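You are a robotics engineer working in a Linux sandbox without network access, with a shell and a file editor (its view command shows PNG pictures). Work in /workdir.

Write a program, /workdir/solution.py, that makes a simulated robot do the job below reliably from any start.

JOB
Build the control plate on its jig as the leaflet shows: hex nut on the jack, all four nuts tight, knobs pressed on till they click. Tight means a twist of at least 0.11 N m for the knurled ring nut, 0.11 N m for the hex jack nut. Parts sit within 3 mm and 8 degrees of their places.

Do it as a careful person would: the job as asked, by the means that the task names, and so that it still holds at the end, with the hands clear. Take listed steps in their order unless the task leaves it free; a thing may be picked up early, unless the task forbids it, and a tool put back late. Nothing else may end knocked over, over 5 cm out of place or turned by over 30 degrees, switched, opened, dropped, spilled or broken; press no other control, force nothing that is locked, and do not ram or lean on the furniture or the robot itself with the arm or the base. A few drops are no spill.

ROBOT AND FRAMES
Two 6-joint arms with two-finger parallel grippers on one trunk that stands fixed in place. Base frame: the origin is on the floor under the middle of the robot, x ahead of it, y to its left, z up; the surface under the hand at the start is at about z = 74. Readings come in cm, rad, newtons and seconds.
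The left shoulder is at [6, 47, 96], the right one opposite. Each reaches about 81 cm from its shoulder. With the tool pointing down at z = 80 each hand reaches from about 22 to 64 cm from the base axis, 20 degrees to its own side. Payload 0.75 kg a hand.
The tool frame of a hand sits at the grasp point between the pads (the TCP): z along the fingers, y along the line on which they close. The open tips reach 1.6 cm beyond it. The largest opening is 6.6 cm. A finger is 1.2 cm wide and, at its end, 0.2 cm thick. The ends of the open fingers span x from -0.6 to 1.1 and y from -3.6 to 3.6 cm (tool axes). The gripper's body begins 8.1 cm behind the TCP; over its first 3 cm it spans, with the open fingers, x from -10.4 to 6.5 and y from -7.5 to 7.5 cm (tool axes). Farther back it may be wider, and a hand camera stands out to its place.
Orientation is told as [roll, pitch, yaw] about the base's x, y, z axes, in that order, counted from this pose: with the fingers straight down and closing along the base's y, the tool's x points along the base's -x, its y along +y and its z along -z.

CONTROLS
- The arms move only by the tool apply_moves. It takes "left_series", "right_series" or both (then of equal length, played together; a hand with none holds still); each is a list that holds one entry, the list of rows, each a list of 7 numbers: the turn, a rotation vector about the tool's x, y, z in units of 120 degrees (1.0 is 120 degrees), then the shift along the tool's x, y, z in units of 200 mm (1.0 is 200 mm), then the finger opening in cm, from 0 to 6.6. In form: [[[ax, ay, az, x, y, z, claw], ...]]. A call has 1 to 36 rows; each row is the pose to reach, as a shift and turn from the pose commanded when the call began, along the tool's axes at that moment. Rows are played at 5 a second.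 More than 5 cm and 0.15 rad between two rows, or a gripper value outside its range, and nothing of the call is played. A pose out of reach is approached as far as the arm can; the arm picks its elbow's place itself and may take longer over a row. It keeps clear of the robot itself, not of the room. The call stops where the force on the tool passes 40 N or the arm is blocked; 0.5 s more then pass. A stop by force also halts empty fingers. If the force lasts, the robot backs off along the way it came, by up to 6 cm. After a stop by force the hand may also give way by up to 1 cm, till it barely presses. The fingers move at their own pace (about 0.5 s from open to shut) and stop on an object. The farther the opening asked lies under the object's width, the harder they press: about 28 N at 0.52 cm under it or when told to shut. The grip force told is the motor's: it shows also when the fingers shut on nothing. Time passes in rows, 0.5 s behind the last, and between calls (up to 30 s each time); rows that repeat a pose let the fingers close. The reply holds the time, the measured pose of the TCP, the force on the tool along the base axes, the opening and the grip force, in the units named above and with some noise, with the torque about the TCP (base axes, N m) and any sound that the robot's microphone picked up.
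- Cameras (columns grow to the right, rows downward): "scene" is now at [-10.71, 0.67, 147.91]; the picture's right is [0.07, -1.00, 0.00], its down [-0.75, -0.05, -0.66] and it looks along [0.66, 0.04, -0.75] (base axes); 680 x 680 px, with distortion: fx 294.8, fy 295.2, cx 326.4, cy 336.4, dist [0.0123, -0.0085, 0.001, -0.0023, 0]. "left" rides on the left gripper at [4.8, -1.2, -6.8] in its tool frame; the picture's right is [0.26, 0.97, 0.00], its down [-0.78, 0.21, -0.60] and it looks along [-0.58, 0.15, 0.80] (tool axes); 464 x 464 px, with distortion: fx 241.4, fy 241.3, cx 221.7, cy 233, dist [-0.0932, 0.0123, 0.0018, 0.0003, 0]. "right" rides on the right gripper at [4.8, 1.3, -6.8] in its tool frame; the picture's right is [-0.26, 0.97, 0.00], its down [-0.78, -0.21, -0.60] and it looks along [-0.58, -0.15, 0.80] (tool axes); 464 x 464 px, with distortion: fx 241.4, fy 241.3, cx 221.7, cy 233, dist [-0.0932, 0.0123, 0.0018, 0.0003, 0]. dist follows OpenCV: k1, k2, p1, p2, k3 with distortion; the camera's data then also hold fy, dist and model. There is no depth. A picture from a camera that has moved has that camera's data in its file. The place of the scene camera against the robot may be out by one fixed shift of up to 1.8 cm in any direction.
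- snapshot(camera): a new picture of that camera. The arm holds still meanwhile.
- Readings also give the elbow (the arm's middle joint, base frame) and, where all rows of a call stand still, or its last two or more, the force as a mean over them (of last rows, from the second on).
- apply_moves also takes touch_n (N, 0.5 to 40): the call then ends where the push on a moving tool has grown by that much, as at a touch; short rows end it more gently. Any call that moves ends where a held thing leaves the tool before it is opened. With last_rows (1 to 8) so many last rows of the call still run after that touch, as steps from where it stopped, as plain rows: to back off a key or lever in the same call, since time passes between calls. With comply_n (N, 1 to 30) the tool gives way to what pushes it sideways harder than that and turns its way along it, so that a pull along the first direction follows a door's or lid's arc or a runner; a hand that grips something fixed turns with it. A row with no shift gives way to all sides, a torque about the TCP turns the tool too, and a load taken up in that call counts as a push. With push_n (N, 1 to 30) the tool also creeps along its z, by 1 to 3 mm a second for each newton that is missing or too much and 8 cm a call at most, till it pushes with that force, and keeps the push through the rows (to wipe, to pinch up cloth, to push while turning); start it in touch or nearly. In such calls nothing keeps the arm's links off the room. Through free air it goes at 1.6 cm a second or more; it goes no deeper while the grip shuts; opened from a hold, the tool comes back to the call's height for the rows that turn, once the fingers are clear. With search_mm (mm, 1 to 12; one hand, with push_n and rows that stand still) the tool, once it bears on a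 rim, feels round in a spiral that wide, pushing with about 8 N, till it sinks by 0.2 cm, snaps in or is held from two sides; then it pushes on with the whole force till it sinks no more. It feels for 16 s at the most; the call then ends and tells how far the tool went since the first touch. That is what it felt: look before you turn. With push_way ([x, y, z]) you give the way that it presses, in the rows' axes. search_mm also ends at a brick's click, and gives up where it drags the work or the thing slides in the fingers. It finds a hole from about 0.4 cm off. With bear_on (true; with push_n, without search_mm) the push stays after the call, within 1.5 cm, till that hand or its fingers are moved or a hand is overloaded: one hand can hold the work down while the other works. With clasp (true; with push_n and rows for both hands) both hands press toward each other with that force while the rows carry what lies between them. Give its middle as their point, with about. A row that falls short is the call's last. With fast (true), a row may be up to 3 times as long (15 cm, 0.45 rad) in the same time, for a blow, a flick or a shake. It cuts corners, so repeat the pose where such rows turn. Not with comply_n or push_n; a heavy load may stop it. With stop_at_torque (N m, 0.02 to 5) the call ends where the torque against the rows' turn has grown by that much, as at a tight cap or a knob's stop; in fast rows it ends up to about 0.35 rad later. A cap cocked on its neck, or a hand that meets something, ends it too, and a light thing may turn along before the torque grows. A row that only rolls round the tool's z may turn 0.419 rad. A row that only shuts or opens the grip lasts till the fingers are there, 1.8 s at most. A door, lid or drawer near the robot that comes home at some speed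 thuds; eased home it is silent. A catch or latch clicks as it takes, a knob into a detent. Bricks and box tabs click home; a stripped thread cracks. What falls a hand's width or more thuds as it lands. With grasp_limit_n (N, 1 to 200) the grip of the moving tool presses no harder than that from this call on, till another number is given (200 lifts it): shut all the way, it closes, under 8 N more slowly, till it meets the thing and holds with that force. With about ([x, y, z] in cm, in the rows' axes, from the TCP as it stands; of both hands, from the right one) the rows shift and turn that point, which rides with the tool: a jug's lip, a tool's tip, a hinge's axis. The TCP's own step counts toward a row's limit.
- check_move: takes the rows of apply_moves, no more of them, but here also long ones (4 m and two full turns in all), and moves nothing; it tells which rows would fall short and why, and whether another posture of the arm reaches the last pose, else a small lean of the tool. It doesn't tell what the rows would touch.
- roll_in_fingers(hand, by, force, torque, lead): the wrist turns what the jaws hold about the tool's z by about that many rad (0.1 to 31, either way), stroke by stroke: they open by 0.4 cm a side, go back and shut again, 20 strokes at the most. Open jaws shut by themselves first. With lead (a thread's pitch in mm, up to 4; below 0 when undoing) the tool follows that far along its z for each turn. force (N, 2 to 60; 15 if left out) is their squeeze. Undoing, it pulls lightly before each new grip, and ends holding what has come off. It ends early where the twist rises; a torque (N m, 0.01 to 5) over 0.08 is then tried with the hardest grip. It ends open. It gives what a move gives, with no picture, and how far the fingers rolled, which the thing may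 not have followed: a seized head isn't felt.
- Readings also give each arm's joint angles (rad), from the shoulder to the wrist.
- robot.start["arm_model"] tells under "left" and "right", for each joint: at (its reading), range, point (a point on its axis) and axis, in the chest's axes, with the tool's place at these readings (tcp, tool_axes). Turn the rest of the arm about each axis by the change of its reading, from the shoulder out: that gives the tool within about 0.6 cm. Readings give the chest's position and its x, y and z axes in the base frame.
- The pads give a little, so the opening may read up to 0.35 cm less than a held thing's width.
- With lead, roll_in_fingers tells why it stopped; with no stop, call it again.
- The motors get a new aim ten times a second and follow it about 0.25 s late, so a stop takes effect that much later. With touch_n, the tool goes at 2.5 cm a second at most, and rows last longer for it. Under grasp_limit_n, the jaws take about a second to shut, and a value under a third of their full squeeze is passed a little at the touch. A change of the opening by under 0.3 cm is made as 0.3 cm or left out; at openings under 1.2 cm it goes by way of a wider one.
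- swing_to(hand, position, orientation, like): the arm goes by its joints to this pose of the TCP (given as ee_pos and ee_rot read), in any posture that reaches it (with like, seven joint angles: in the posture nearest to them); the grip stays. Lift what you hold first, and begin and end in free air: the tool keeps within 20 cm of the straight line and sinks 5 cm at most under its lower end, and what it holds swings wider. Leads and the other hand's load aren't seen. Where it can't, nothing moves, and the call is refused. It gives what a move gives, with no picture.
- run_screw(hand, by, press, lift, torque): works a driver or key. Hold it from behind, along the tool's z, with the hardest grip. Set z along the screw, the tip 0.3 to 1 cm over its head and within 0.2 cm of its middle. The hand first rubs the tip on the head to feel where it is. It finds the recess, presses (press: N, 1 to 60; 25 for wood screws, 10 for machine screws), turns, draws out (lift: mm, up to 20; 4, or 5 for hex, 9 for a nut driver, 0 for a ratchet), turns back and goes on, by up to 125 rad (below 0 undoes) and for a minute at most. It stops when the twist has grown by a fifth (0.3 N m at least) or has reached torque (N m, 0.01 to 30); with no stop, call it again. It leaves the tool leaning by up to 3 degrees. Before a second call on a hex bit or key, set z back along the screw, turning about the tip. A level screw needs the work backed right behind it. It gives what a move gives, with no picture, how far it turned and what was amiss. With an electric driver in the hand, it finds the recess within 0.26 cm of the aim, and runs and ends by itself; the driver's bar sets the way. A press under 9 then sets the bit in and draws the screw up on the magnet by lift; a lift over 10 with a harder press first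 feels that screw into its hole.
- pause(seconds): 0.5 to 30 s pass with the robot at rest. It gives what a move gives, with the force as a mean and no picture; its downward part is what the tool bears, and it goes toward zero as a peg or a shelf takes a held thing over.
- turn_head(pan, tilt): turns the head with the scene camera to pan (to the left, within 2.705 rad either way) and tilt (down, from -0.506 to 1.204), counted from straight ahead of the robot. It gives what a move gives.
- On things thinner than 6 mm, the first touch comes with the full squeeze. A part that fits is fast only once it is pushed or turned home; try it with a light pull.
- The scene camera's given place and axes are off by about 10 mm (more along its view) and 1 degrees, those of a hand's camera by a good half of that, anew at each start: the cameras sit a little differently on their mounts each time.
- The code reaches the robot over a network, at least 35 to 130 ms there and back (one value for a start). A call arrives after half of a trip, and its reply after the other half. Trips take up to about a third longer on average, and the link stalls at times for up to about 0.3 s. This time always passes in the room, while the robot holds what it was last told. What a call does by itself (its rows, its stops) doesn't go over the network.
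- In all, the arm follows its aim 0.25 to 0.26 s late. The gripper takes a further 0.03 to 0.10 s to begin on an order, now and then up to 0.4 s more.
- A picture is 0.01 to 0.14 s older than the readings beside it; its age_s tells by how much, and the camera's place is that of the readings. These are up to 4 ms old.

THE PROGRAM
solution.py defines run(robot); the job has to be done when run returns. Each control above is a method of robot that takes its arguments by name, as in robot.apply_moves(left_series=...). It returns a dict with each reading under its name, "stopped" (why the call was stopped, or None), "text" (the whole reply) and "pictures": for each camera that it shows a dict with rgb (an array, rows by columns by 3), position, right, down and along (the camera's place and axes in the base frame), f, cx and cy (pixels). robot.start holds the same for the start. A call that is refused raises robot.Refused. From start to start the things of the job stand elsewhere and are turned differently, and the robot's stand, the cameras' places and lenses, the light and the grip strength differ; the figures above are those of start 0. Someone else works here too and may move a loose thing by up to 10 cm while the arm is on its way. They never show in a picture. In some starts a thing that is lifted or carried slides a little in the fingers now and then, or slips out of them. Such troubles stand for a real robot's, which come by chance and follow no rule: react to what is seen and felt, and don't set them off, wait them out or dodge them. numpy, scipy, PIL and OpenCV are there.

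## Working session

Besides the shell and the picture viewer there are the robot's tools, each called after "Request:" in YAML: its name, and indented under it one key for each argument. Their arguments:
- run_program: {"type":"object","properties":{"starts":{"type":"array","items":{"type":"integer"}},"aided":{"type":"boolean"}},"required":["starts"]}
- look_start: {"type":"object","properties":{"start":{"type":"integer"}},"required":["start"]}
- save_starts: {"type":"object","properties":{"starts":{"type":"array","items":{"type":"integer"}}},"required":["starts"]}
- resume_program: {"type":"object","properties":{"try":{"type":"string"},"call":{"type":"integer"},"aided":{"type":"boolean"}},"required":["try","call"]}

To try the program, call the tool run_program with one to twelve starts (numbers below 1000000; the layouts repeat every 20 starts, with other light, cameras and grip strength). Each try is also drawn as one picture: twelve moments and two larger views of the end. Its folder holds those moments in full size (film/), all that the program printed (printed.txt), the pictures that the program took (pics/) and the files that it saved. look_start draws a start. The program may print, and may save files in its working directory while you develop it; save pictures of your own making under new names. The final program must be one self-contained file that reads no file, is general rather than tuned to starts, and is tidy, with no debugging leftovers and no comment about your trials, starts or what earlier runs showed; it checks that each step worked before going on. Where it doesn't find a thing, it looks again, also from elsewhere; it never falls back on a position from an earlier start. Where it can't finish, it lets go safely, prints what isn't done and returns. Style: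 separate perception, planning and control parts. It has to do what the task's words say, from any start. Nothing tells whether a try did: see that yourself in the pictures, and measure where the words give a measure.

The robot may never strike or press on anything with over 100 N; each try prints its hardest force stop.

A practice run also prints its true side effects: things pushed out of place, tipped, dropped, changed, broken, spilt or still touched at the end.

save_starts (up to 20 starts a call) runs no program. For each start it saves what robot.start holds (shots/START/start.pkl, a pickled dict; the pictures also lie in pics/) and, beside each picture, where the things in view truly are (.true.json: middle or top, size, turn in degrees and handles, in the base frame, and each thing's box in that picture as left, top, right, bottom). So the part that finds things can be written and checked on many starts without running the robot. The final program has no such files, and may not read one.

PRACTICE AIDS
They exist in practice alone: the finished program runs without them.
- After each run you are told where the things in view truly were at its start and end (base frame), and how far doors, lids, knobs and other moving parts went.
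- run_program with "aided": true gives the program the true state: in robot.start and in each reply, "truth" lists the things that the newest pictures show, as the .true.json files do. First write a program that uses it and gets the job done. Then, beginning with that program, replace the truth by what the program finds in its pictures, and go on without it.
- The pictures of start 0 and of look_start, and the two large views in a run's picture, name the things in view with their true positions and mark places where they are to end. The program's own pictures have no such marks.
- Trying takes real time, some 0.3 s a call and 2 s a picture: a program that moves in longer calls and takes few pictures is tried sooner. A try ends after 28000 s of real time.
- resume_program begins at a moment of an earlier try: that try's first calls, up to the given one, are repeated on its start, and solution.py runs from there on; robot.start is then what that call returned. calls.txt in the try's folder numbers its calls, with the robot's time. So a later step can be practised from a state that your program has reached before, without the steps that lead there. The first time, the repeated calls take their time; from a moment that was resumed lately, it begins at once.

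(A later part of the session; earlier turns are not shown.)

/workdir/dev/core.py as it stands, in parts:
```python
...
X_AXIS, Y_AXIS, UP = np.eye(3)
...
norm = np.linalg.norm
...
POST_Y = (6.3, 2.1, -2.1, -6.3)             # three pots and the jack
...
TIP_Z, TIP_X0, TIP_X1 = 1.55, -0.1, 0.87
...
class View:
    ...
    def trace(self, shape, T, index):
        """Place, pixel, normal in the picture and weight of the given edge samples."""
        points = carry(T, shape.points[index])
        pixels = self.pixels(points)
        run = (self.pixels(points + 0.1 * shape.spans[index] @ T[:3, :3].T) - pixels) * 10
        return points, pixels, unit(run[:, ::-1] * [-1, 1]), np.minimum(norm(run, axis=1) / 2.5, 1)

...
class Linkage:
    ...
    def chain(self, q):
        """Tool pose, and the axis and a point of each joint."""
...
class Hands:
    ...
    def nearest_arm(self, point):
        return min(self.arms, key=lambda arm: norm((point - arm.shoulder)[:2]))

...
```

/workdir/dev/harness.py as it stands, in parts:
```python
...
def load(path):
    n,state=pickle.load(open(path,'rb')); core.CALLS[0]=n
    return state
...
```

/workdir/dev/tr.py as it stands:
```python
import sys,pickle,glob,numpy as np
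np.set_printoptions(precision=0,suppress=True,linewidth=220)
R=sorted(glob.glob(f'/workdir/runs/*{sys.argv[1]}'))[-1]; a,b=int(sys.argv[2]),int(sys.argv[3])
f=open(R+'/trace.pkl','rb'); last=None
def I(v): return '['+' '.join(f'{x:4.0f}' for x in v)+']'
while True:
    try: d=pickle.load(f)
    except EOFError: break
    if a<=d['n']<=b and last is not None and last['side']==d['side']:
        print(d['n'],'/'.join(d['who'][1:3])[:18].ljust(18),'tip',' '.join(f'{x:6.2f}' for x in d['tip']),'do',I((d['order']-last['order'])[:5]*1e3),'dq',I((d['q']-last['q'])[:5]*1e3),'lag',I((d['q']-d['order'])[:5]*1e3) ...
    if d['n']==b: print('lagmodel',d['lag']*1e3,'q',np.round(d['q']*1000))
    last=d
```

```bash
cd /workdir; cat dev/harness.py | head -60; cat > dev/t47.py <<'E'
from harness import *
import glob,sys
np.set_printoptions(precision=3,suppress=True,linewidth=200)
for R in sorted(glob.glob('/workdir/runs/045_start*')):
    f=open(R+'/trace.pkl','rb'); L=[]
    while True:
        try: L.append(pickle.load(f))
        except EOFError: break
    job=load(sorted(glob.glob(R+'/ck*.pkl'))[0])
    for arm in job.hands.arms:
        X=[];Y=[];ok=False;W=[]
        for d in L:
            if d['side']!=arm.side: continue
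            if d['who'][0]=='swing': ok=True; continue
            if d['stopped'] or 'wipe' in d['who']: ok=False
            if not ok: continue
            T,axes,pts=arm.linkage.chain(d['q'])
            tau=np.cross(axes,(T[:3,3]-pts)/100)@d['force']+axes@d['moment']
            X.append(np.r_[d['q']-d['order'],d['q']]);Y.append(tau);W.append(d['who'][1])
        X=np.array(X);Y=np.array(Y)
        out=[]
        for j in (0,1,2,4):
            s=X[:,8]>0.8
            A=np.c_[Y[s,j],np.ones(s.sum())]; c=np.linalg.lstsq(A,X[s,j],rcond=None)[0]; r=X[s,j]-A@c
            out.append(f'j{j} K={-1/c[0]:5.1f} off={c[1]*1e3:5.1f} res={1.48*np.median(abs(r))*1e3:4.1f}/{X[s,j].std()*1e3:4.1f}')
        print(R[-3:],arm.side[0],s.sum(),' | '.join(out))
E
python3 dev/t47.py
```

```text
import pickle, os, time, glob
import numpy as np
import core
from core import *
class Counted:
    """counts calls, keeps truth"""
    def __init__(s,robot): s.r=robot; s.start=robot.start; s.Refused=robot.Refused; s.truth=robot.start.get('truth'); s.last=None
    def __getattr__(s,n):
        if n.startswith('__') or n=='r': raise AttributeError(n)
        f=getattr(s.r,n)
        def g(**k):
            core.CALLS[0]+=1
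            r=f(**k)
            if 'truth' in r: s.truth=r['truth']
            s.last=r
            return r
        return g
    def __reduce__(s): return (int,())
def begin(robot):
    core.LOG[0]=open('log.txt','w')
    return Counted(robot)
def save(name,state):
    pickle.dump((core.CALLS[0],state),open(f'ck_{name}.pkl','wb')); note('CHECKPOINT',name); print('ck',name,core.CALLS[0])
def load(path):
    n,state=pickle.load(open(path,'rb')); core.CALLS[0]=n
    return state
def truth_parts(truth,origin):
    out=[]
    if isinstance(truth,dict): truth=truth['things']
    for t in truth:
        c=np.array(t['centre'])-origin; yaw=deg(t['yaw']+90)
        k={'control pot':POT,'jack socket':JACK,'bare control plate':PLATE,'brass washer':WASHER,'knurled ring nut':RING_NUT,'hex jack nut':HEX_NUT,'cream dome knob':KNOB}.get(t['name'])
        if k is None: continue
        c[2]-=k.height/2
        if k is POT: c[:2]+=0.65*np.array([np.cos(yaw),np.sin(yaw)])
        if k in (POT,JACK,KNOB) and c[2]<0.3: c[2]=0
        out.append((k,upright(c,yaw)))
    return out
def overlay(view,items,scale=2,centre=None,half=None):
    im=cv2.resize(view.rgb[...,::-1],None,fx=scale,fy=scale,interpolation=cv2.INTER_CUBIC)
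    for shape,T,col in items:
        idx=view.visible(shape,T)
        if len(idx)==0: continue
        for p in view.pixels(carry(T,shape.points[idx])):
            cv2.circle(im,tuple(np.round(((p+.5)*scale-.5)*16).astype(int)),12,col,-1,cv2.LINE_AA,4)
    if centre is not None:
        c=(view.pixels(np.array(centre,float))*scale).astype(int); h=int(half*scale)
        im=cv2.copyMakeBorder(im,h,h,h,h,0); c=np.clip(c,0,464*scale); im=im[c[1]:c[1]+2*h,c[0]:c[0]+2*h]
    return im
181 l 77 j0 K=-297.1 off= -1.7 res= 2.0/ 3.9 | j1 K=-161.3 off= 15.5 res= 9.0/14.0 | j2 K=-508.6 off=  3.5 res= 4.9/ 6.3 | j4 K=-656.1 off=  1.9 res= 4.7/ 5.0
181 r 250 j0 K=-460.3 off= -0.1 res= 2.2/ 3.1 | j1 K=-236.2 off= 17.1 res=12.1/13.4 | j2 K=-626.2 off=  3.9 res= 5.3/ 6.5 | j4 K=-841.5 off=  1.0 res= 5.4/ 5.9
182 l 84 j0 K=-783.7 off= -1.1 res= 1.9/ 2.0 | j1 K=-154.0 off= 18.3 res= 9.1/15.7 | j2 K=-561.0 off=  5.7 res= 3.5/ 5.2 | j4 K=-913.1 off=  0.1 res= 3.3/ 4.3
182 r 113 j0 K=-554.0 off=  0.1 res= 2.2/ 2.3 | j1 K=-154.1 off= 20.9 res=14.3/19.4 | j2 K=-549.7 off=  4.8 res= 4.2/ 5.5 | j4 K=13908.9 off=  1.8 res= 5.5/ 5.1
183 l 43 j0 K=-223.0 off= -1.4 res= 4.9/ 5.1 | j1 K=-194.9 off= 29.5 res=18.5/16.6 | j2 K=-355.2 off=  5.9 res= 4.5/ 7.7 | j4 K=-4596.8 off= -0.2 res= 6.3/ 6.5
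183 r 38 j0 K=-330.6 off=  0.7 res= 2.6/ 3.1 | j1 K=-170.5 off= 25.7 res=13.7/13.8 | j2 K=-838.8 off=  3.6 res= 3.7/ 5.3 | j4 K=-645.1 off=  2.1 res= 5.4/ 4.9
184 l 79 j0 K=1063.2 off= -0.1 res= 1.4/ 2.0 | j1 K=-223.8 off= 17.3 res=13.0/15.4 | j2 K=-487.7 off=  4.3 res= 3.6/ 6.6 | j4 K=-1722.4 off=  1.1 res= 5.7/ 4.9
184 r 266 j0 K=-348.3 off= -0.1 res= 1.6/ 2.2 | j1 K=-175.2 off= 19.0 res=10.0/14.5 | j2 K=-594.5 off=  4.6 res= 3.6/ 5.4 | j4 K=-1428.7 off=  0.9 res= 5.1/ 5.3
185 l 73 j0 K=-631.2 off= -0.9 res= 2.0/ 2.1 | j1 K=-130.4 off= 13.4 res=13.6/15.0 | j2 K=-592.8 off=  6.2 res= 4.3/ 5.4 | j4 K=-541.0 off= -1.5 res= 4.2/ 4.8
185 r 678 j0 K=-541.5 off= -0.6 res= 1.5/ 1.6 | j1 K=-208.4 off= 15.4 res= 9.7/12.9 | j2 K=-869.1 off=  3.9 res= 2.7/ 4.0 | j4 K=-589.2 off=  0.4 res= 3.7/ 4.3
186 l 550 j0 K=-837.2 off= -0.4 res= 1.3/ 1.7 | j1 K=-251.7 off= 15.2 res= 9.3/12.6 | j2 K=-715.4 off=  4.6 res= 4.7/ 6.0 | j4 K=-675.7 off=  0.1 res= 5.3/ 5.7
186 r 49 j0 K=-416.5 off= -0.5 res= 2.8/ 3.5 | j1 K=-170.8 off= 18.0 res= 9.3/15.8 | j2 K=-475.0 off=  4.2 res= 6.2/ 7.1 | j4 K=-2277.6 off=  1.3 res= 5.2/ 5.1
188 l 76 j0 K=-637.2 off= -1.0 res= 2.1/ 3.2 | j1 K=-187.4 off= 17.2 res=11.4/15.2 | j2 K=-410.7 off=  3.4 res= 5.8/ 7.8 | j4 K=-1311.5 off=  1.1 res= 5.9/ 5.7
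188 r 80 j0 K=-304.6 off= -0.2 res= 2.1/ 2.9 | j1 K=-147.8 off= 20.8 res= 9.2/16.2 | j2 K=-492.1 off=  4.2 res= 3.4/ 5.9 | j4 K=-1202.6 off=  1.7 res= 4.1/ 4.9
189 l 377 j0 K=-706.0 off= -1.4 res= 2.6/ 2.8 | j1 K=-268.4 off= 18.6 res=11.0/13.3 | j2 K=-625.3 off=  4.6 res= 5.1/ 6.9 | j4 K=-1183.7 off=  1.0 res= 5.7/ 5.8
189 r 96 j0 K=-1051.0 off=  0.3 res= 3.6/ 3.3 | j1 K=-243.3 off= 16.1 res=14.7/15.7 | j2 K=-702.5 off=  6.0 res= 4.6/ 7.0 | j4 K=-952.6 off= -0.1 res= 5.0/ 6.1
190 l 606 j0 K=-525.2 off= -0.4 res= 1.6/ 2.0 | j1 K=-260.9 off= 14.8 res=10.6/14.1 | j2 K=-595.6 off=  4.4 res= 5.0/ 7.0 | j4 K=-1197.8 off=  0.2 res= 4.5/ 4.9
190 r 44 j0 K=-796.9 off= -0.8 res= 1.2/ 3.2 | j1 K=-242.6 off= 18.5 res=11.1/13.8 | j2 K=-755.3 off=  3.0 res= 6.4/ 7.2 | j4 K=-714.8 off=  2.4 res= 5.7/ 6.3
193 l 594 j0 K=-427.7 off=  0.2 res= 1.8/ 2.1 | j1 K=-207.4 off= 16.7 res=10.3/13.3 | j2 K=-668.4 off=  4.7 res= 3.7/ 4.8 | j4 K=-1103.6 off=  0.1 res= 3.5/ 4.1
193 r 145 j0 K=-415.9 off=  0.6 res= 2.3/ 2.4 | j1 K=-171.5 off= 16.9 res=10.8/15.4 | j2 K=-490.1 off=  5.1 res= 5.8/ 6.9 | j4 K=-2084.5 off= -0.4 res= 4.8/ 5.6
197 l 276 j0 K=-1330.2 off=  0.2 res= 1.6/ 1.8 | j1 K=-213.1 off= 16.1 res=10.1/15.1 | j2 K=-665.4 off=  5.1 res= 4.5/ 5.6 | j4 K=-1233.4 off=  0.5 res= 4.9/ 5.0
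197 r 64 j0 K=-1440.2 off=  0.8 res= 2.2/ 2.1 | j1 K=-156.0 off= 16.5 res=12.4/16.0 | j2 K=-422.3 off=  5.1 res= 4.3/ 6.6 | j4 K=-13014.9 off=  1.6 res= 5.0/ 5.7
199 l 120 j0 K=-519.8 off= -0.7 res= 1.9/ 2.9 | j1 K=-175.0 off= 16.3 res=11.8/14.9 | j2 K=-799.3 off=  5.9 res= 4.6/ 6.6 | j4 K=-1921.8 off= -0.4 res= 5.4/ 5.5
199 r 327 j0 K=-578.2 off=  0.0 res= 2.0/ 2.8 | j1 K=-251.3 off= 16.6 res=11.1/13.4 | j2 K=-1763.6 off=  4.9 res= 5.0/ 6.0 | j4 K=-589.1 off= -0.2 res= 5.0/ 5.6
```

```bash
cd /workdir; python3 dev/tr.py 045_start185 640 700 | cut -c1-190; grep -n "stopped in row" runs/045_start185/log.txt | head -5 | cut -c1-420
```

```text
640 nudge/glide        tip   0.10  -2.16   3.71 do [   0    4    0    0   -6] dq [  -0    7   -1    0    0] lag [  -3    3    8    2    2] u [  10   10    0] F [  -5   -4    2] 2.58 
641 steady/take_nut    tip   0.11  -2.17   3.71 do [   0  -12    0    0    0] dq [  -0    0   -0   -0    0] lag [  -3   15    8    2    2] u [  10    7    0] F [  -0   -2   -0] 2.58 
642 clamp/take_nut     tip   0.11  -2.12   3.72 do [   0   15    2    0    0] dq [   1    0   -0   -1   -2] lag [  -2   -0    6    1    0] u [  10   10    2] F [   0   -3    6] 1.56 
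643 follow/turn_nut    tip   0.06  -2.30   3.70 do [   0    0    0   -6  -25] dq [   1    1   -1    1  -15] lag [  -1    1    5    8   11] u [  10   10    2] F [   2    1    0] 1.56 STOP
644 steady/screw_down  tip   0.08  -2.32   3.70 do [  -1  -23    0    7    9] dq [  -0   -0    1   -1   -1] lag [  -0   24    6   -1    0] u [   5    5    5] F [   0    0   -0] 2.55 
646 follow/take_nut    tip   0.08  -2.18   3.73 do [   0    0    0   -7   16] dq [   0    1   -2   -3   23] lag [   0   24    4    3    6] u [   5    5    5] F [  -0   -2    1] 2.55 
647 nudge/glide        tip   0.25  -2.06   3.49 do [  -0   20   -0   -1  -11] dq [  -1    1    7   -1  -23] lag [  -0    6   11    3   -6] u [   5   10    5] F [  -5   -5    2] 2.55 
648 steady/take_nut    tip   0.16  -2.13   3.35 do [   0  -12    0    0    0] dq [   0    6   -6   -1   11] lag [   0   24    5    2    6] u [   5    7    5] F [  -2   -1    1] 2.55 
649 follow/move        tip   0.16  -2.08   3.90 do [  -5    3    8   10    9] dq [  -0  -11   -0    3    8] lag [   4   10   -4   -4    5] u [   0   10   10] F [   2    1    4] 2.55 
650 nudge/glide        tip   0.10  -2.22   3.68 do [  -0    5   -0   -5   -3] dq [  -1    0    8    0   -9] lag [   3    5    5    0   -1] u [   0   10   10] F [  -0    2    3] 2.55 
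651 steady/take_nut    tip   0.06  -2.30   3.63 do [   0  -12    0    0    0] dq [  -1    1   -1    0    4] lag [   3   18    4    1    3] u [   0    7   10] F [  -4   -3    0] 2.55 
652 clamp/take_nut     tip   0.03  -2.14   3.61 do [   0   15    2    0    0] dq [   1    1   -2    5   -2] lag [   3    4    1    6    1] u [   0   10   10] F [  -3   -1    5] 1.56 
653 follow/turn_nut    tip  -0.01  -2.13   3.57 do [   0    0    0   16  -13] dq [   0    1   -0    4   -1] lag [   3    5    1   -7   14] u [   0   10   10] F [  -1   -1   -0] 1.56 STOP
654 follow/turn_nut    tip   0.01  -2.15   3.56 do [   4  -19   -4   -1    5] dq [   0   -1    2    1   -5] lag [   0   23    7   -5    3] u [   5    5    5] F [  -1   -2    1] 1.56 
655 steady/tighten     tip   0.10  -2.01   3.56 do [   0    0    0    0    0] dq [   0   -1    2    1  -11] lag [   1   22    9   -4   -7] u [   5    5    5] F [   5    3    0] 2.58 
657 follow/take_nut    tip   0.08  -1.94   3.57 do [   0    0    0  -10    1] dq [   1    0   -1   -4    3] lag [   1   23    8    1   -4] u [   5    5    5] F [  -1   -0   -1] 2.58 
658 nudge/glide        tip   0.11  -2.13   3.58 do [  -0    0    0  -11    2] dq [   0    1   -2   -9    8] lag [   2   23    6    3    2] u [   4    5    5] F [  -3   -3   -1] 2.58 
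659 steady/take_nut    tip   0.12  -2.13   3.59 do [   0    0    0    0    0] dq [  -0    0   -0   -0    0] lag [   2   23    6    3    2] u [   4    5    5] F [  -3   -4    0] 2.58 
660 clamp/take_nut     tip   0.13  -2.10   3.59 do [   0   22    2    0    0] dq [   0   -0    1   -0   -3] lag [   2    1    5    3   -0] u [   4   10    7] F [   0    2    7] 1.56 
661 follow/turn_nut    tip   0.12  -2.12   3.55 do [   0    0    0   11  -14] dq [  -0    0    1    2   -3] lag [   2    1    6   -5   10] u [   4   10    7] F [   1    2   -0] 1.56 STOP
662 follow/turn_nut    tip   0.14  -2.17   3.56 do [   2  -23    2   -0    2] dq [   0   -0    0    0   -3] lag [   0   24    5   -4    5] u [   5    5    5] F [  -0   -1    0] 1.60 
663 steady/tighten     tip   0.22  -2.05   3.57 do [   0    0    0    0    0] dq [   0   -0   -0    0   -6] lag [   0   24    5   -4   -1] u [   5    5    5] F [   3    2   -0] 2.58 
664 follow/move        tip   0.12  -2.18   5.79 do [   0  -68  -17    0   61] dq [  -1  -40  -11    0   59] lag [  -0   52   11   -4   -3] u [   5    0    0] F [  -0    0   -5] 2.58 
666 follow/move        tip   0.05  -2.24   6.01 do [   0    0   -1    0    9] dq [  -0   -3   -2    0   10] lag [  -0   48   10   -3   -2] u [   5    0    0] F [   1    2   -4] 2.58 
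667 go/look_at         tip   0.10  -2.19   6.09 do [   0    0    0    0    0] dq [  -1   -0   -2    2    1] lag [  -1   48    8   -2   -1] u [   5    0    0] F [   2    3   -3] 2.58 
668 follow/move        tip  -2.36 -21.40   7.31 do [-347 -355  608    1 -246] dq [-344 -366  600    1 -246] lag [   3   36   -1   -2   -0] u [   0    0   10] F [   7    4   -4] 6.57 
670 follow/move        tip  -2.52 -21.42   3.25 do [  12  134   23    0 -114] dq [   7   99   24    1 -116] lag [  -2    1    0   -1   -2] u [  10   10   10] F [   2   -0    3] 3.27 
672 follow/move        tip  -2.57 -21.50   2.32 do [  -6   27    0    0  -25] dq [  -1   27   -2   -0  -16] lag [   3    2   -2   -1    7] u [   0   10   10] F [  -1    1    3] 3.27 
673 nudge/glide        tip  -2.60 -21.54   1.78 do [   0   12   -0    0  -10] dq [  -1   15    1    1  -15] lag [   1    4   -0   -0    2] u [   0   10   10] F [  -3   -0    2] 3.27 
674 nudge/glide        tip  -2.52 -21.48   1.63 do [   0    5   -0    2   -6] dq [  -0    5   -1    2   -7] lag [   1    4   -1   -0    1] u [   0   10   10] F [   1    1    3] 3.27 
675 nudge/glide        tip  -2.60 -21.50   1.60 do [   0    1    0    1    6] dq [  -0   -0    3    3   -1] lag [   1    2    1    2   -6] u [   0   10   10] F [   1   -1    2] 3.27 
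676 grip/pick          tip  -2.63 -21.51   1.59 do [   0    0    0    0    0] dq [   1    0    0   -3    1] lag [   2    2    2   -1   -5] u [   0   10   10] F [   1   -0    5] 1.60 
678 follow/move        tip  -2.46 -21.58   4.16 do [   0 -104  -15   -4   70] dq [  -2  -68   -6   -6   69] lag [   0   37   10   -3   -7] u [   0    0    0] F [   1    0   -6] 1.60 
679 follow/move        tip  -0.13   6.16   5.52 do [ 447  568 -1062    2  528] dq [ 444  530 -1060    4  529] lag [  -3   -0   12   -1   -6] u [  10   10   10] F [   1    1    3] 1.56 
681 nudge/glide        tip  -0.22   6.11   4.99 do [  -0    3   -0   -0  -10] dq [   1   10   -1   -1   -2] lag [  -2    7   11   -2    2] u [  10   10   10] F [  -5   -6    2] 1.56 
682 follow/move        tip  -0.12   6.07   5.28 do [  -6    2  -15    1   17] dq [  -2    6  -21    1   25] lag [   2   10    6   -2   11] u [   0   10    0] F [  -8  -10    2] 1.56 
683 nudge/glide        tip   0.07   6.30   5.31 do [   0    0   -0    3  -11] dq [  -0   -1    0    0  -14] lag [   1    9    6   -4    8] u [   0   10    0] F [  -9  -12    2] 1.56 
684 nudge/glide        tip  -0.05   6.42   5.29 do [   0    1    0    3    7] dq [   0    2   -3    7    2] lag [   2   10    3   -0    3] u [   0   10    0] F [  -4   -3    2] 1.56 
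685 nudge/glide        tip  -0.04   6.41   5.28 do [  -0    1    0   -6    3] dq [  -0    0    0   -0   -0] lag [   2   10    3    6   -1] u [   0   10    0] F [  -3   -2    2] 1.56 
686 nudge/glide        tip  -0.02   6.21   5.24 do [  -0    1    0   -4    3] dq [  -1    1   -1   -4    7] lag [   1   10    2    6    4] u [   0   10    0] F [  -7   -8    1] 1.56 
687 nudge/sink         tip   0.04   6.29   4.96 do [   0    7   -0    4  -14] dq [   1    5    1   -1  -10] lag [   1    8    2    1    7] u [   0   10    0] F [  -3   -5    2] 1.56 
688 nudge/sink         tip   0.05   6.29   4.68 do [   0    4    0    2   -2] dq [  -0    4    1    0   -6] lag [   1    7    4   -2    3] u [   0   10    0] F [  -4   -4    2] 1.56 
689 nudge/sink         tip   0.12   6.36   4.54 do [   0    4    0    3   -1] dq [  -0    3   -0    1   -6] lag [   1    5    4   -4   -1] u [   1   10    0] F [  -2   -2    3] 1.56 
690 nudge/sink         tip  -0.16   6.18   4.06 do [   0    4    0    3    7] dq [   0    9   -1    5    8] lag [   0   10    3   -2    0] u [   1   10    0] F [  -7   -9    1] 1.56 
691 nudge/sink         tip  -0.13   6.15   3.87 do [  -0    2   -0   -3  -15] dq [  -1    3    1    0   -4] lag [  -0   11    3    1   11] u [   1   10    0] F [  -6   -9    1] 1.56 
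692 relax/let_go       tip  -0.10   6.17   3.83 do [   0  -11   -3    1   11] dq [  -0    2   -3   -0    1] lag [  -0   24    3   -0    1] u [   1    6    0] F [   4    4    1] 1.56 
693 grip/let_go        tip  -0.09   6.19   3.82 do [   0    0    0    0    0] dq [  -0   -1    2    0   -3] lag [  -1   23    6   -0   -3] u [   5    5    5] F [   4    4    1] 2.77 
694 follow/move        tip  -0.34   5.96   5.51 do [   0  -52  -21    0   57] dq [   0  -21  -18    2   58] lag [  -0   55    9    2   -1] u [   5    0    0] F [  -1    0   -5] 2.77 
696 follow/move        tip   0.12   6.37   5.99 do [   7  -36   69  -11  -55] dq [   5  -40   61  -10  -51] lag [  -3   50    1    2    3] u [  10    0   10] F [  10   12   -2] 2.77 
698 follow/move        tip   0.17   6.45   4.43 do [   0   66   13    0  -41] dq [   0   26    4   -0  -31] lag [  -2   11   -9    2   13] u [  10   10   10] F [   1    0    2] 2.77 
699 nudge/glide        tip   0.08   6.38   4.04 do [  -0    6    0   -2   -2] dq [   0    2   11    0  -12] lag [  -2    6    2    4    2] u [  10   10   10] F [  -2   -1    3] 2.77 
700 nudge/glide        tip   0.09   6.37   3.78 do [  -0    4   -0   -3   -5] dq [  -0    3    3   -1   -7] lag [  -2    5    5    6   -0] u [  10   10   10] F [  -1   -2    3] 2.77 
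lagmodel [[-3.  9. -1. -2. -3. -4.]
 [ 2. 47.  9.  1.  6.  2.]] q [  887.  -472.   832.    35.  1252. -2603.]
304:[498] TEXT right stopped in row 5 (right hand): the torque grew by the amount asked; the commanded pose is now the measured one ["right joints allow a turn about the tool's z of: [4.189, -1.92]", 'stopped in row 5 (right hand): the torque grew by the amount asked; the commanded pose is now the measured one']
311:[506] TEXT right stopped in row 3 (right hand): the torque grew by the amount asked; the commanded pose is now the measured one ["right joints allow a turn about the tool's z of: [5.411, -0.524]", 'stopped in row 3 (right hand): the torque grew by the amount asked; the commanded pose is now the measured one']
321:[517] TEXT right stopped in row 6 (right hand): the torque grew by the amount asked; the commanded pose is now the measured one ["right joints allow a turn about the tool's z of: [5.236, -0.873]", 'stopped in row 6 (right hand): the torque grew by the amount asked; the commanded pose is now the measured one']
381:[643] TEXT right stopped in row 6 (right hand): the torque grew by the amount asked; the commanded pose is now the measured one ["right joints allow a turn about the tool's z of: [4.014, -1.92]", 'stopped in row 6 (right hand): the torque grew by the amount asked; the commanded pose is now the measured one']
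390:[653] TEXT right stopped in row 3 (right hand): the torque grew by the amount asked; the commanded pose is now the measured one ["right joints allow a turn about the tool's z of: [5.585, -0.524]", 'stopped in row 3 (right hand): the torque grew by the amount asked; the commanded pose is now the measured one']
```

```bash
cd /workdir; cat > dev/t48.py <<'E'
import glob,sys,pickle,numpy as np
np.set_printoptions(precision=0,suppress=True,linewidth=220)
for R in sorted(glob.glob('/workdir/runs/'+sys.argv[1]+'_start*')):
    f=open(R+'/trace.pkl','rb'); L=[]
    while True:
        try: L.append(pickle.load(f))
        except EOFError: break
    for side in ('left','right'):
        S=[d for d in L if d['side']==side]
        if len(S)<150: continue
        lag=np.array([d['lag'] for d in S])*1e3; b=np.array([d['q'][2] for d in S])
        def st(x): return '%3.0f/%3.0f/%3.0f'%tuple(np.percentile(x,[2,50,98]))
        print(R[-3:],side[0],len(S),'S0',st(lag[:,0,1]),'S1',st(lag[:,1,1]),'E0',st(lag[:,0,2]),'E1',st(lag[:,1,2]),'W0',st(lag[:,0,0]),'W1',st(lag[:,1,0]),'P0',st(lag[:,0,4]),'P1',st(lag[:,1,4]), 'bendmed %.2f'%np.median(b))
E
python3 dev/t48.py 045; python3 dev/t48.py 041; sed -n 1,201p src/2_models.py
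```

```text
181 l 331 S0   1/ 11/ 19 S1  38/ 39/ 54 E0  -7/  2/ 15 E1   3/ 12/ 18 W0 -10/ -4/ -2 W1  -0/  2/  4 P0  -5/ -5/  4 P1  -3/  3/  9 bendmed 0.43
181 r 769 S0  -1/  6/ 11 S1  38/ 49/ 58 E0  -4/  1/  9 E1   1/ 12/ 19 W0  -7/ -3/  0 W1   1/  3/  9 P0 -10/ -3/ -1 P1  -2/  4/ 13 bendmed 0.77
182 l 709 S0   3/ 12/ 21 S1  42/ 52/ 65 E0 -10/  2/ 13 E1   1/ 10/ 19 W0  -5/ -2/ -2 W1   0/  1/  2 P0  -7/ -2/  4 P1  -1/  3/ 14 bendmed 0.40
182 r 1083 S0  -0/  8/ 20 S1  45/ 52/ 62 E0  -2/  4/ 10 E1   0/ 12/ 19 W0  -4/ -3/ -2 W1   1/  3/  4 P0  -7/ -3/  5 P1  -2/  4/  7 bendmed 0.45
183 l 213 S0   1/  7/ 14 S1  37/ 46/ 53 E0  -6/ -1/  8 E1   6/ 16/ 25 W0  -6/ -2/ -0 W1   1/  3/  4 P0  -9/ -4/  1 P1  -2/  4/  7 bendmed 0.66
183 r 154 S0   0/  8/ 18 S1  33/ 41/ 50 E0  -5/ -1/  6 E1   5/ 14/ 21 W0  -4/ -2/ -2 W1   0/  3/  5 P0  -8/ -3/  3 P1   2/  5/  9 bendmed 0.64
184 l 173 S0   3/  7/ 14 S1  44/ 49/ 55 E0  -6/ -1/  8 E1   5/ 11/ 17 W0  -3/ -2/  2 W1   0/  1/  3 P0  -3/ -2/  2 P1  -2/  4/  8 bendmed 0.82
184 r 1289 S0   3/  9/ 25 S1  41/ 46/ 53 E0  -4/  4/ 22 E1   8/ 18/ 26 W0  -5/ -3/ -1 W1   0/  3/  5 P0 -14/ -6/  2 P1  -5/  3/  8 bendmed 0.56
185 r 850 S0   2/  5/ 11 S1  38/ 46/ 52 E0  -3/  1/  5 E1   8/ 10/ 17 W0  -4/ -3/ -2 W1   1/  2/  4 P0  -7/ -3/  1 P1  -1/  2/  6 bendmed 1.15
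186 l 850 S0   2/  6/ 17 S1  36/ 43/ 48 E0  -9/ -1/  6 E1   7/ 13/ 17 W0  -4/ -3/  0 W1  -1/  1/  3 P0  -6/ -3/  1 P1  -0/  3/ 11 bendmed 0.99
186 r 176 S0  -1/  7/ 14 S1  41/ 46/ 57 E0  -6/  0/  8 E1   7/ 12/ 20 W0  -5/ -2/ -0 W1   1/  2/  5 P0  -8/ -1/  2 P1  -1/  3/  7 bendmed 0.75
188 l 499 S0   4/ 11/ 46 S1  39/ 44/ 54 E0  -8/ -2/  4 E1   6/ 14/ 18 W0  -6/ -3/ -1 W1   1/  2/  3 P0  -6/ -0/  1 P1  -2/  3/  9 bendmed 0.70
188 r 537 S0   4/  8/ 16 S1  40/ 49/ 56 E0  -5/  1/  8 E1   1/  9/ 16 W0  -4/ -3/ -1 W1  -1/  2/  5 P0  -5/ -2/  2 P1  -2/  3/  7 bendmed 0.63
189 l 690 S0   3/  9/ 22 S1  37/ 45/ 65 E0  -7/  0/  3 E1   5/ 15/ 21 W0  -8/ -3/ -1 W1  -2/  2/  4 P0  -8/ -4/  3 P1  -1/  3/ 10 bendmed 0.85
189 r 462 S0   3/  9/ 17 S1  38/ 47/ 57 E0  -4/  5/ 16 E1   5/ 15/ 21 W0  -4/ -1/  1 W1   1/  3/  8 P0 -13/ -5/  1 P1  -3/  3/  7 bendmed 0.43
190 l 934 S0  -1/  6/ 20 S1  40/ 47/ 59 E0  -5/ -1/  5 E1   7/ 14/ 21 W0  -7/ -2/ -0 W1  -0/  2/  4 P0  -8/ -3/  1 P1  -3/  3/  9 bendmed 1.02
193 l 728 S0   0/  6/ 19 S1  29/ 44/ 53 E0  -4/  1/  5 E1   7/ 10/ 18 W0  -6/ -2/  0 W1   0/  3/  4 P0  -5/ -1/  0 P1  -1/  1/  5 bendmed 1.10
193 r 422 S0   2/  8/ 13 S1  37/ 48/ 53 E0  -5/ -0/  4 E1   9/ 12/ 18 W0  -4/ -2/ -0 W1   0/  4/  5 P0  -8/ -3/ -0 P1  -0/  2/  6 bendmed 0.68
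197 l 660 S0   0/  6/ 19 S1  40/ 46/ 55 E0  -4/  2/  8 E1   8/ 13/ 18 W0  -4/ -2/  1 W1   0/  2/  5 P0  -6/ -3/ -1 P1  -1/  1/  8 bendmed 0.79
197 r 362 S0   2/ 11/ 21 S1  39/ 50/ 61 E0 -10/ -1/  5 E1   5/ 12/ 21 W0  -3/ -2/ -0 W1   1/  2/  3 P0  -7/ -2/  2 P1  -0/  8/ 12 bendmed 0.54
199 l 411 S0  -1/  8/ 13 S1  38/ 45/ 59 E0  -6/  3/ 14 E1   9/ 21/ 29 W0  -6/ -4/ -0 W1  -0/  0/  4 P0 -10/ -6/ -1 P1 -11/ -0/ 10 bendmed 0.47
199 r 706 S0  -2/  7/ 21 S1  41/ 50/ 57 E0 -11/  2/  8 E1   2/ 11/ 17 W0  -4/ -2/ -0 W1   1/  4/  5 P0  -9/ -3/  2 P1  -4/  3/ 14 bendmed 0.81
160 l 698 S0  -1/  5/ 14 S1  35/ 43/ 54 E0  -6/ -1/  3 E1   7/ 13/ 18 W0  -4/ -1/  1 W1   0/  3/  4 P0  -5/ -4/  2 P1  -1/  3/  9 bendmed 1.28
161 l 237 S0  -1/ 11/ 16 S1  35/ 40/ 49 E0  -4/  4/ 12 E1   4/ 13/ 18 W0  -5/ -3/ -1 W1   2/  3/  5 P0  -7/ -0/  1 P1  -6/  1/  9 bendmed 0.50
161 r 632 S0   4/  9/ 17 S1  39/ 50/ 54 E0  -6/ -1/  7 E1   4/ 10/ 14 W0  -4/ -3/ -2 W1   1/  3/  4 P0  -6/ -3/  1 P1  -0/  5/  8 bendmed 0.76
163 l 401 S0   1/  8/ 15 S1  45/ 52/ 61 E0 -11/ -3/  6 E1   3/ 13/ 18 W0  -4/ -2/ -1 W1  -0/  3/  5 P0  -6/ -3/  0 P1  -1/  5/ 12 bendmed 0.63
163 r 498 S0   0/  7/ 14 S1  40/ 51/ 59 E0  -5/  1/ 12 E1   8/ 15/ 22 W0  -3/ -1/ -0 W1   1/  4/  5 P0  -9/ -5/ -1 P1  -4/  3/  9 bendmed 0.62
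164 l 162 S0   2/  7/ 13 S1  42/ 48/ 54 E0  -7/  1/  3 E1   4/ 11/ 20 W0  -5/ -2/  0 W1   0/  2/  3 P0  -7/ -0/  3 P1  -0/  5/  9 bendmed 0.67
164 r 854 S0   3/  8/ 15 S1  40/ 50/ 60 E0  -7/  1/  7 E1  -5/  9/ 16 W0  -5/ -3/ -1 W1   0/  3/  5 P0  -8/ -2/  8 P1   0/  4/  9 bendmed 0.69
165 r 828 S0  -2/  4/  9 S1  41/ 48/ 53 E0  -4/  1/  9 E1   7/ 12/ 17 W0  -4/ -1/  1 W1   0/  3/  6 P0  -7/ -3/  1 P1  -6/  2/  8 bendmed 1.07
166 l 750 S0  -1/  7/ 15 S1  35/ 46/ 54 E0  -8/ -0/  5 E1   9/ 13/ 19 W0  -5/ -3/ -1 W1  -0/  2/  5 P0  -7/ -3/  1 P1  -1/  4/  9 bendmed 0.95
166 r 174 S0   2/  7/ 14 S1  39/ 46/ 52 E0  -8/ -2/ 10 E1   2/ 13/ 19 W0  -5/ -2/ -1 W1  -1/  2/  4 P0  -6/ -1/  6 P1  -3/  3/  7 bendmed 0.67
167 l 513 S0   2/  7/ 13 S1  37/ 44/ 51 E0  -3/  1/  4 E1   5/ 11/ 16 W0  -5/ -3/ -0 W1   1/  4/  5 P0  -7/ -3/ -0 P1  -0/  3/  6 bendmed 1.08
167 r 409 S0   2/  8/ 15 S1  40/ 46/ 53 E0  -5/  2/  6 E1   2/ 12/ 18 W0  -3/ -2/  1 W1   1/  3/  5 P0  -8/ -3/  3 P1  -1/  2/  6 bendmed 0.70
168 l 483 S0   2/  6/ 17 S1  43/ 48/ 62 E0  -8/  0/  4 E1  -1/ 13/ 20 W0  -4/ -2/ -1 W1   0/  2/  3 P0  -7/ -4/  5 P1  -0/  3/  9 bendmed 0.48
168 r 292 S0   5/  8/ 11 S1  41/ 50/ 56 E0  -4/ -2/  4 E1   7/ 12/ 16 W0  -5/ -3/ -1 W1   2/  5/  6 P0  -5/ -3/  2 P1   2/  6/  8 bendmed 0.72
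169 l 666 S0   3/  7/ 13 S1  39/ 47/ 56 E0  -6/ -0/  9 E1   4/ 14/ 16 W0  -3/ -2/  0 W1   1/  3/  5 P0  -8/ -4/  3 P1   0/  4/  8 bendmed 0.84
169 r 355 S0   3/  7/ 15 S1  38/ 48/ 54 E0  -1/  3/ 12 E1   4/ 12/ 15 W0  -5/ -3/ -1 W1   1/  3/  3 P0  -7/ -2/  3 P1  -3/  3/  6 bendmed 0.58
170 l 712 S0   1/  6/ 12 S1  37/ 49/ 53 E0  -7/ -2/  3 E1  10/ 15/ 22 W0  -3/ -2/ -1 W1   2/  3/  4 P0  -7/ -5/  2 P1   1/  4/  7 bendmed 1.02
170 r 151 S0   1/  8/ 13 S1  43/ 47/ 52 E0  -4/ -1/  6 E1   7/ 11/ 16 W0  -4/ -2/ -1 W1   0/  1/  3 P0  -8/ -3/  0 P1  -1/  6/  9 bendmed 0.65
171 r 795 S0   2/  8/ 11 S1  37/ 44/ 51 E0  -6/ -3/  4 E1   7/ 13/ 17 W0  -6/ -2/ -1 W1   1/  2/  4 P0  -5/ -2/  2 P1  -0/  4/  7 bendmed 1.24
172 l 367 S0  -1/  4/  9 S1  39/ 44/ 52 E0  -8/ -3/  4 E1   9/ 15/ 18 W0  -7/ -5/ -2 W1  -0/  2/  4 P0  -6/ -5/ -1 P1  -2/  5/  7 bendmed 0.93
172 r 515 S0   1/  6/ 12 S1  43/ 48/ 56 E0  -4/  3/  6 E1   7/ 12/ 18 W0  -3/ -2/  1 W1  -1/  2/  4 P0  -8/ -4/ -0 P1   0/  2/  7 bendmed 0.79

# ============================================================ the station and its parts
# The work frame has its origin on the bench under the middle of the jig, x away from the robot.

BENCH_HEIGHT = 74.0
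POST_Y = (6.3, 2.1, -2.1, -6.3)             # three pots and the jack
BLOCK_TOP, LOW_BLOCK_TOP, BOARD_TOP = 2.48, 1.64, 0.5
POT_FLOOR, JACK_FLOOR = 1.8, 0.78
PLATE_SEAT, WASHER_SEAT, NUT_SEAT, KNOB_SEAT = 3.08, 3.28, 3.43, 4.03
BUSHING_TOP, SHAFT_TOP, PIN_TOP = 3.88, 4.98, 1.92
PLATE_STAND = np.array([12.0, 0.0, 1.7])
PEG_X = (-2.6, 1.8, 6.2, 10.6)
WASHER_PEG_Y, NUT_PEG_Y, PEG_TOP = -15.9, -21.5, 1.6
PEGS = [np.array([x, y, PEG_TOP]) for y in (WASHER_PEG_Y, NUT_PEG_Y) for x in PEG_X]
LEANING = pose((1.17, 0, -0.52), turn(Y_AXIS * deg(41)))     # a ring that leans on a peg
BENCH = (-20.0, 19.0)                       # from its front edge to the leaflets
LEAFLET_FOOT, LEAFLET_SLANT = 18.0, 0.65
BOARD = (-5.97, 13.97, -23.97, -13.03)
JIG_SCREWS = [circle(0.32, x, y, 12) for x in (-2.2, 2.2) for y in (-10.41, 10.41)]
BOARD_SCREWS = [circle(0.32, x, y, 12) for x in (-5.3, 13.3) for y in (-23.29, -13.7)]


def jig_solids():
    pockets = [circle(1.24, 0, y, 32) for y in POST_Y[:3]]
    socket = rectangle(-0.86, 0.86, POST_Y[3] - 1.01, POST_Y[3] + 1.01)
    pins = [prism(circle(0.12, -1.77, y + side, 8), BLOCK_TOP, 2.97, "brass")
            for y in POST_Y[:3] for side in (-1.05, 1.05)]
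    return [prism(rectangle(-3.39, 3.39, -11.48, 11.48), 0, 0.77, "walnut", JIG_SCREWS, 0.4),
            prism(rectangle(-2.59, 2.59, -4.2, 8.6), 0.77, BLOCK_TOP - 0.02, "walnut", pockets, 0.4),
            prism(rectangle(-1.97, 1.97, -8.58, -4.2), 0.77, LOW_BLOCK_TOP - 0.02, "walnut", [socket], 0.3),
            *pins]


def board_solids():
    solids = [prism(rectangle(*BOARD), 0, BOARD_TOP - 0.02, "wood", BOARD_SCREWS, 0.5)]
    for x in PEG_X:
        for y in (WASHER_PEG_Y, NUT_PEG_Y):
            solids += [prism(circle(0.58, x, y, 12), BOARD_TOP, PEG_TOP - 0.04, "wood", step=0.4),
                       prism(circle(0.27, x, y, 8), PEG_TOP - 0.04, PIN_TOP, "wood", step=0.4)]
    return solids


def pot_solids():
    lugs = [prism(rectangle(-2.49, -1.96, y - 0.145, y + 0.145), 0.9, 0.97, "brass", step=0.15)
            for y in (-0.52, 0, 0.52)]
    return [prism(circle(1.2, sides=32), 0, 1.08, "steel"),
            prism(circle(0.82), 1.08, 1.28, "steel"),
            lathe([(0.447, 1.28), (0.447, 1.9), (0.3, 2.08)], "steel"),
            prism(circle(0.275, sides=16), 2.08, 3.18, "brass", step=0.15),
            prism(rectangle(-1.96, -0.8, -0.79, 0.79), 0.9, 1.03, "orange", step=0.15), *lugs]


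def jack_solids():
    return [prism(rectangle(-0.78, 0.78, -0.93, 0.93), 0, 2.09, "black", step=0.15),
            prism(circle(0.795), 2.09, 2.2, "steel"),
            lathe([(0.445, 2.2), (0.445, 2.85), (0.34, 3.05)], "steel"),
            prism(circle(0.275, sides=16), 3.0, 3.1, "black")]


def plate_solids():
    a = np.linspace(0, np.pi, 17)
    end = np.c_[1.8 * np.cos(a), 7.6 + 1.8 * np.sin(a)]
    holes = [circle(0.48, 0, y, 16) for y in POST_Y] + [circle(0.18, 0, y, 10) for y in (-8.51, 8.51)]
    return [prism(np.vstack([end, -end]), 0, 0.2, "steel", holes, 0.4, through=True)]


def ring_solids(outline, hole, height, tone):
    return [prism(outline, 0, height, tone, [circle(hole, sides=20)], 0.15, through=True)]


class Kind:
    """A sort of part: its shape, where the finger tips take it and how it may be turned."""

    def __init__(self, name, solids, grip_width, grip_height, leeway, easy_lean, period=None, outline=0.43):
        self.name, self.shape = name, Shape(solids)
        self.grip_width, self.grip_height = grip_width, grip_height
        self.leeway = leeway            # how much higher the tips may take it, or let it go
        self.easy_lean = deg(easy_lean)
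        self.period = period            # turn after which it looks the same; None if round
        self.height = self.shape.corners[:, 2].max()
        self.core = solids[0].middle    # the middle of its main body
        self.slide = self.height - grip_height      # how far it may slide down before it leaves the fingers
        self.outline = outline          # the least share of its outline that shows where it truly is


class Part:
    """A part at pose T; score tells how well it was seen, and from how far."""

    fallen = False                      # whether it was found by the search that allows any way up

    def __init__(self, kind, T, score=0.0, distance=0.0):
        self.kind, self.T, self.score, self.distance = kind, T, score, distance
        self.turned = 0.0               # how far a nut has been screwed on

    @property
    def middle(self):
        return carry(self.T, UP * self.kind.height / 2)

    @property
    def body(self):
        return self.kind.shape, self.T


class Relief:
    """The height of the highest thing over each cell of the bench."""

    CELL, CORNER, SIZE = 0.15, np.array([-30.0, -50.0]), (480, 700)

    def __init__(self, bodies=()):
        self.grid = np.zeros(self.SIZE, np.float32)
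        for shape, T in bodies:
            for solid in shape.solids:
                corners = carry(T, solid.corners)
                cells = (corners[:, :2] - self.CORNER) / self.CELL
                low = np.maximum(cells.min(0).astype(int), 0)
                patch = self.grid[low[0]:max(0, int(cells[:, 0].max()) + 2), low[1]:max(0, int(cells[:, 1].max()) + 2)]
                if patch.size:
                    np.maximum(patch, fill(patch.shape, (cells - low)[:, ::-1]) * corners[:, 2].max(), out=patch)

    @classmethod
    def cells(cls, points):
        index = np.clip(np.rint((points[..., :2] - cls.CORNER) / cls.CELL).astype(int), 0, np.array(cls.SIZE) - 1)
        return index[..., 0], index[..., 1]

    def at(self, points):
        return self.grid[self.cells(points)]


STATION = Shape(jig_solids() + board_solids())
STAND = Shape([prism(rectangle(10.4, 13.6, -8.55, 8.55), 0, 0.2, "wood", step=0.5),
               prism(rectangle(11.2, 12.8, -7.6, 7.6), 0.2, 1.7, "wood", step=0.5)])
PLATFORM = Shape([prism(rectangle(0, 20, -45, 45), 0, 82.9, step=20)])      # the robot's own, in the base frame
# Where the fingers would close on something else instead of the plate.
FOOT_OF_STAND = Shape([prism(rectangle(9, 15, -9.4, 9.4), 0, 0.55, step=20)])
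TOP_OF_JIG = Shape([prism(rectangle(-3.4, 3.4, -9.4, 9.4), 0, 2.85, step=20)])
SCREW_HEADS = Shape([prism(head, z - 0.05, z, "steel")
                     for heads, z in ((JIG_SCREWS, 0.77), (BOARD_SCREWS, BOARD_TOP - 0.02)) for head in heads])
FIXTURES = [(STATION, np.eye(4)), (STAND, np.eye(4))]
POT = Kind("pot", pot_solids(), 0.89, 1.48, 0.1, 16, 2 * np.pi)
JACK = Kind("jack", jack_solids(), 0.89, 2.4, 0.1, 16, np.pi)
PLATE = Kind("plate", plate_solids(), 3.6, -0.65, 0.75, 30, np.pi)
WASHER = Kind("washer", ring_solids(circle(0.89, sides=32), 0.48, 0.15, "brass"), 1.78, -0.12, 0.22, 20)
RING_NUT = Kind("ring nut", ring_solids(circle(0.83, sides=32), 0.45, 0.4, "black"), 1.66, -0.05, 0.2, 22)
HEX_NUT = Kind("hex nut", ring_solids(circle(0.866, sides=6), 0.46, 0.4, "steel"), 1.6, -0.05, 0.2, 22, np.pi / 3)
KNOB = Kind("knob", [lathe(((0.98, 0), (0.98, 1.45), (0.7, 1.67), (0.3, 1.79)), "cream")], 1.96, 0.35, 0.5, 20,
            outline=0.33)
RINGS, TALL_PARTS = (WASHER, RING_NUT, HEX_NUT), (POT, JACK, KNOB)
NUTS = (RING_NUT, HEX_NUT)


class Step:
    """One part's way onto the jig, told by the heights of its underside."""

    def __init__(self, kind, y, gate, release, rest, slack, tilt):
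        self.kind, self.y = kind, y
        self.gate = gate                # where it may catch on a rim
        self.release = release          # where it is let go
        self.rest = rest                # where it then comes to rest
        self.slack, self.tilt = slack, deg(tilt)    # how much higher, and how tilted, it may be seen there

    def pose(self, z, yaw=0.0):
        return upright((0, self.y, z), yaw)

    def covers(self, other):
        return self.rest > other.rest and (self.y == other.y or PLATE in (self.kind, other.kind))


POT_STEPS = [Step(POT, y, BLOCK_TOP, POT_FLOOR, POT_FLOOR, 0.16, 3) for y in POST_Y[:3]]
PLATE_STEP = Step(PLATE, 0, SHAFT_TOP, 3.4, PLATE_SEAT, 0.14, 2.5)
# The leaflet's stages, in their order; within a stage the order is free.
STAGES = (POT_STEPS,
          [Step(JACK, POST_Y[3], LOW_BLOCK_TOP, JACK_FLOOR, JACK_FLOOR, 0.16, 3.5)],
          [PLATE_STEP],
          [Step(WASHER, y, SHAFT_TOP, 3.65, WASHER_SEAT, 0.2, 7) for y in POST_Y[:3]]
          + [Step(WASHER, POST_Y[3], BUSHING_TOP, 3.55, WASHER_SEAT, 0.2, 7)],
          [Step(RING_NUT, y, SHAFT_TOP, 3.95, 3.85, 0.35, 15) for y in (POST_Y[1], POST_Y[2], POST_Y[0])]
          + [Step(HEX_NUT, POST_Y[3], None, 3.75, 3.9, 0.25, 10)],
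          [Step(KNOB, y, SHAFT_TOP, 4.25, KNOB_SEAT, 0.5, 10) for y in POST_Y[:3]])

# The hand, in its tool frame.
TIP_Z, TIP_X0, TIP_X1 = 1.55, -0.1, 0.87
TIP = np.array([(TIP_X0 + TIP_X1) / 2, 0, TIP_Z])
FINGER_END = np.array([(TIP_X1, 0, TIP_Z), (TIP_X0, 0, TIP_Z), (TIP_X1, 0.21, TIP_Z), (TIP_X0, 0.21, TIP_Z),
                       (1.68, 0.39, -2.5), (-1.56, 0.39, -2.5), (1.68, 1.99, -2.5), (-1.56, 1.2, -2.5)])
FINGER_ROOT = np.vstack([FINGER_END[4:], [(3.4, 0.7, -5.5), (3.4, 3.2, -5.5), (-2.6, 0.7, -5.5), (-2.6, 2.6, -5.5),
                                          (2.0, 0.8, -8.1), (2.0, 3.2, -8.1), (-2.6, 0.8, -8.1), (-2.6, 3.2, -8.1)]])
HAND_BODY = Shape([prism(rectangle(-2.8, 3.0, -7.5, 7.5), -13, -8.1, step=1.5),
                   prism(rectangle(3.0, 6.5, -2.8, 2.8), -11, -6.6, step=1.5),
                   prism(rectangle(-10.4, -2.8, -2.6, 2.6), -13, -8.1, step=1.5)])
FINGER = Shape([Solid(FINGER_END, "black", 0.12), Solid(FINGER_ROOT, "black", 1.0)])
OTHER_FINGER = Shape([Solid(s.corners * [1, -1, 1], "black", step) for s, step in zip(FINGER.solids, (0.12, 1.0))])


def fingers_at(tool, opening):
    """Both fingers as (shape, pose)."""
    return [(FINGER, tool @ pose((0, opening / 2, 0))), (OTHER_FINGER, tool @ pose((0, -opening / 2, 0)))]


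def finger_ends(tool, opening):
    """How low the gripping edge of each finger reaches."""
    return np.array([carry(T, FINGER_END[:2])[:, 2].min() for _, T in fingers_at(tool, opening)])
```

```bash
cd /workdir; cat > dev/t49.py <<'E'
from harness import *
import glob,sys
np.set_printoptions(precision=1,suppress=True,linewidth=200)
seen={}
for R in sorted(glob.glob('/workdir/runs/04[15]_start*')):
    s=int(R.split('start')[-1])
    job=load(sorted(glob.glob(R+'/ck*.pkl'))[0]); out=[]
    for y in POST_Y:
        p=np.array([0,y,3.6]); arm=job.hands.nearest_arm(p); L=arm.linkage
        w=p+UP*(L.hand+TIP_Z+0.5)-arm.shoulder
        row=[]
        for b in (0.39,0.55,0.7):
            r=np.sqrt(L.upper**2+L.fore**2+2*L.upper*L.fore*np.cos(b))
            row.append(norm(w[:2])-np.sqrt(r*r-w[2]**2))
        out.append(np.array(row))
    seen[s]=out
print(L.upper,L.fore,L.hand)
for s in sorted(seen,key=lambda s:s%20): print(s%20,s,*seen[s])
E
python3 dev/t49.py
```

```text
30.582571834298044 29.994487826932467 19.971084096763498
0 160 [-13.6 -12.5 -11.1] [-10.7  -9.6  -8.2] [-7.6 -6.5 -5.1] [-4.3 -3.2 -1.8]
1 161 [1.1 2.2 3.6] [-0.1  1.   2.4] [-3.2 -2.1 -0.7] [-6.1 -5.  -3.6]
1 181 [1.1 2.2 3.6] [-0.1  1.   2.4] [-3.2 -2.1 -0.7] [-6.1 -5.  -3.6]
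2 182 [4.3 5.4 6.8] [2.8 3.9 5.3] [-0.2  1.   2.4] [-2.9 -1.8 -0.4]
3 163 [-3.1 -2.  -0.6] [-0.   1.1  2.5] [0.1 1.2 2.6] [-3.  -1.8 -0.4]
3 183 [-3.1 -2.  -0.6] [-0.   1.1  2.5] [0.1 1.3 2.7] [-3.  -1.8 -0.4]
4 164 [2.4 3.5 4.9] [-0.5  0.6  2. ] [-3.2 -2.1 -0.7] [-5.7 -4.6 -3.2]
4 184 [2.3 3.5 4.9] [-0.5  0.6  2. ] [-3.2 -2.1 -0.7] [-5.7 -4.6 -3.2]
5 165 [-4.  -2.8 -1.4] [-7.2 -6.  -4.6] [-10.2  -9.1  -7.7] [-13.1 -12.  -10.6]
5 185 [-3.9 -2.8 -1.4] [-7.2 -6.  -4.6] [-10.2  -9.1  -7.7] [-13.1 -12.  -10.6]
6 166 [-9.3 -8.2 -6.8] [-6.6 -5.5 -4.1] [-3.7 -2.6 -1.2] [-0.7  0.4  1.8]
6 186 [-9.2 -8.1 -6.7] [-6.5 -5.4 -4. ] [-3.6 -2.5 -1.1] [-0.6  0.5  1.9]
7 167 [-10.5  -9.4  -8. ] [-7.4 -6.3 -4.9] [-4.1 -3.  -1.6] [-2.2 -1.   0.4]
8 168 [-3.2 -2.1 -0.7] [-0.1  1.   2.4] [0.5 1.6 3. ] [-2.6 -1.5 -0.1]
8 188 [-3.2 -2.1 -0.7] [-0.1  1.   2.4] [0.5 1.6 3. ] [-2.6 -1.5 -0.1]
9 169 [-6.8 -5.7 -4.3] [-3.9 -2.8 -1.4] [-0.8  0.3  1.7] [0.9 2.1 3.5]
9 189 [-6.8 -5.7 -4.3] [-3.9 -2.8 -1.4] [-0.8  0.3  1.7] [0.9 2.  3.4]
10 170 [-10.   -8.9  -7.5] [-7.3 -6.2 -4.8] [-4.4 -3.3 -1.9] [-1.3 -0.2  1.2]
10 190 [-10.   -8.9  -7.5] [-7.3 -6.1 -4.7] [-4.4 -3.2 -1.8] [-1.3 -0.2  1.2]
11 171 [-4.1 -3.  -1.6] [-7.3 -6.2 -4.8] [-10.4  -9.2  -7.8] [-13.2 -12.1 -10.7]
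12 172 [-5.9 -4.8 -3.4] [-2.6 -1.5 -0.1] [-3.  -1.8 -0.4] [-6.2 -5.1 -3.7]
13 193 [-10.7  -9.6  -8.2] [-7.6 -6.4 -5. ] [-4.3 -3.1 -1.7] [-2.1 -1.   0.4]
17 197 [-6.1 -5.  -3.6] [-3.2 -2.1 -0.7] [-0.2  1.   2.4] [0.6 1.8 3.2]
19 199 [1.1 2.2 3.6] [-0.5  0.7  2.1] [-3.5 -2.4 -1. ] [-6.5 -5.3 -3.9]
```

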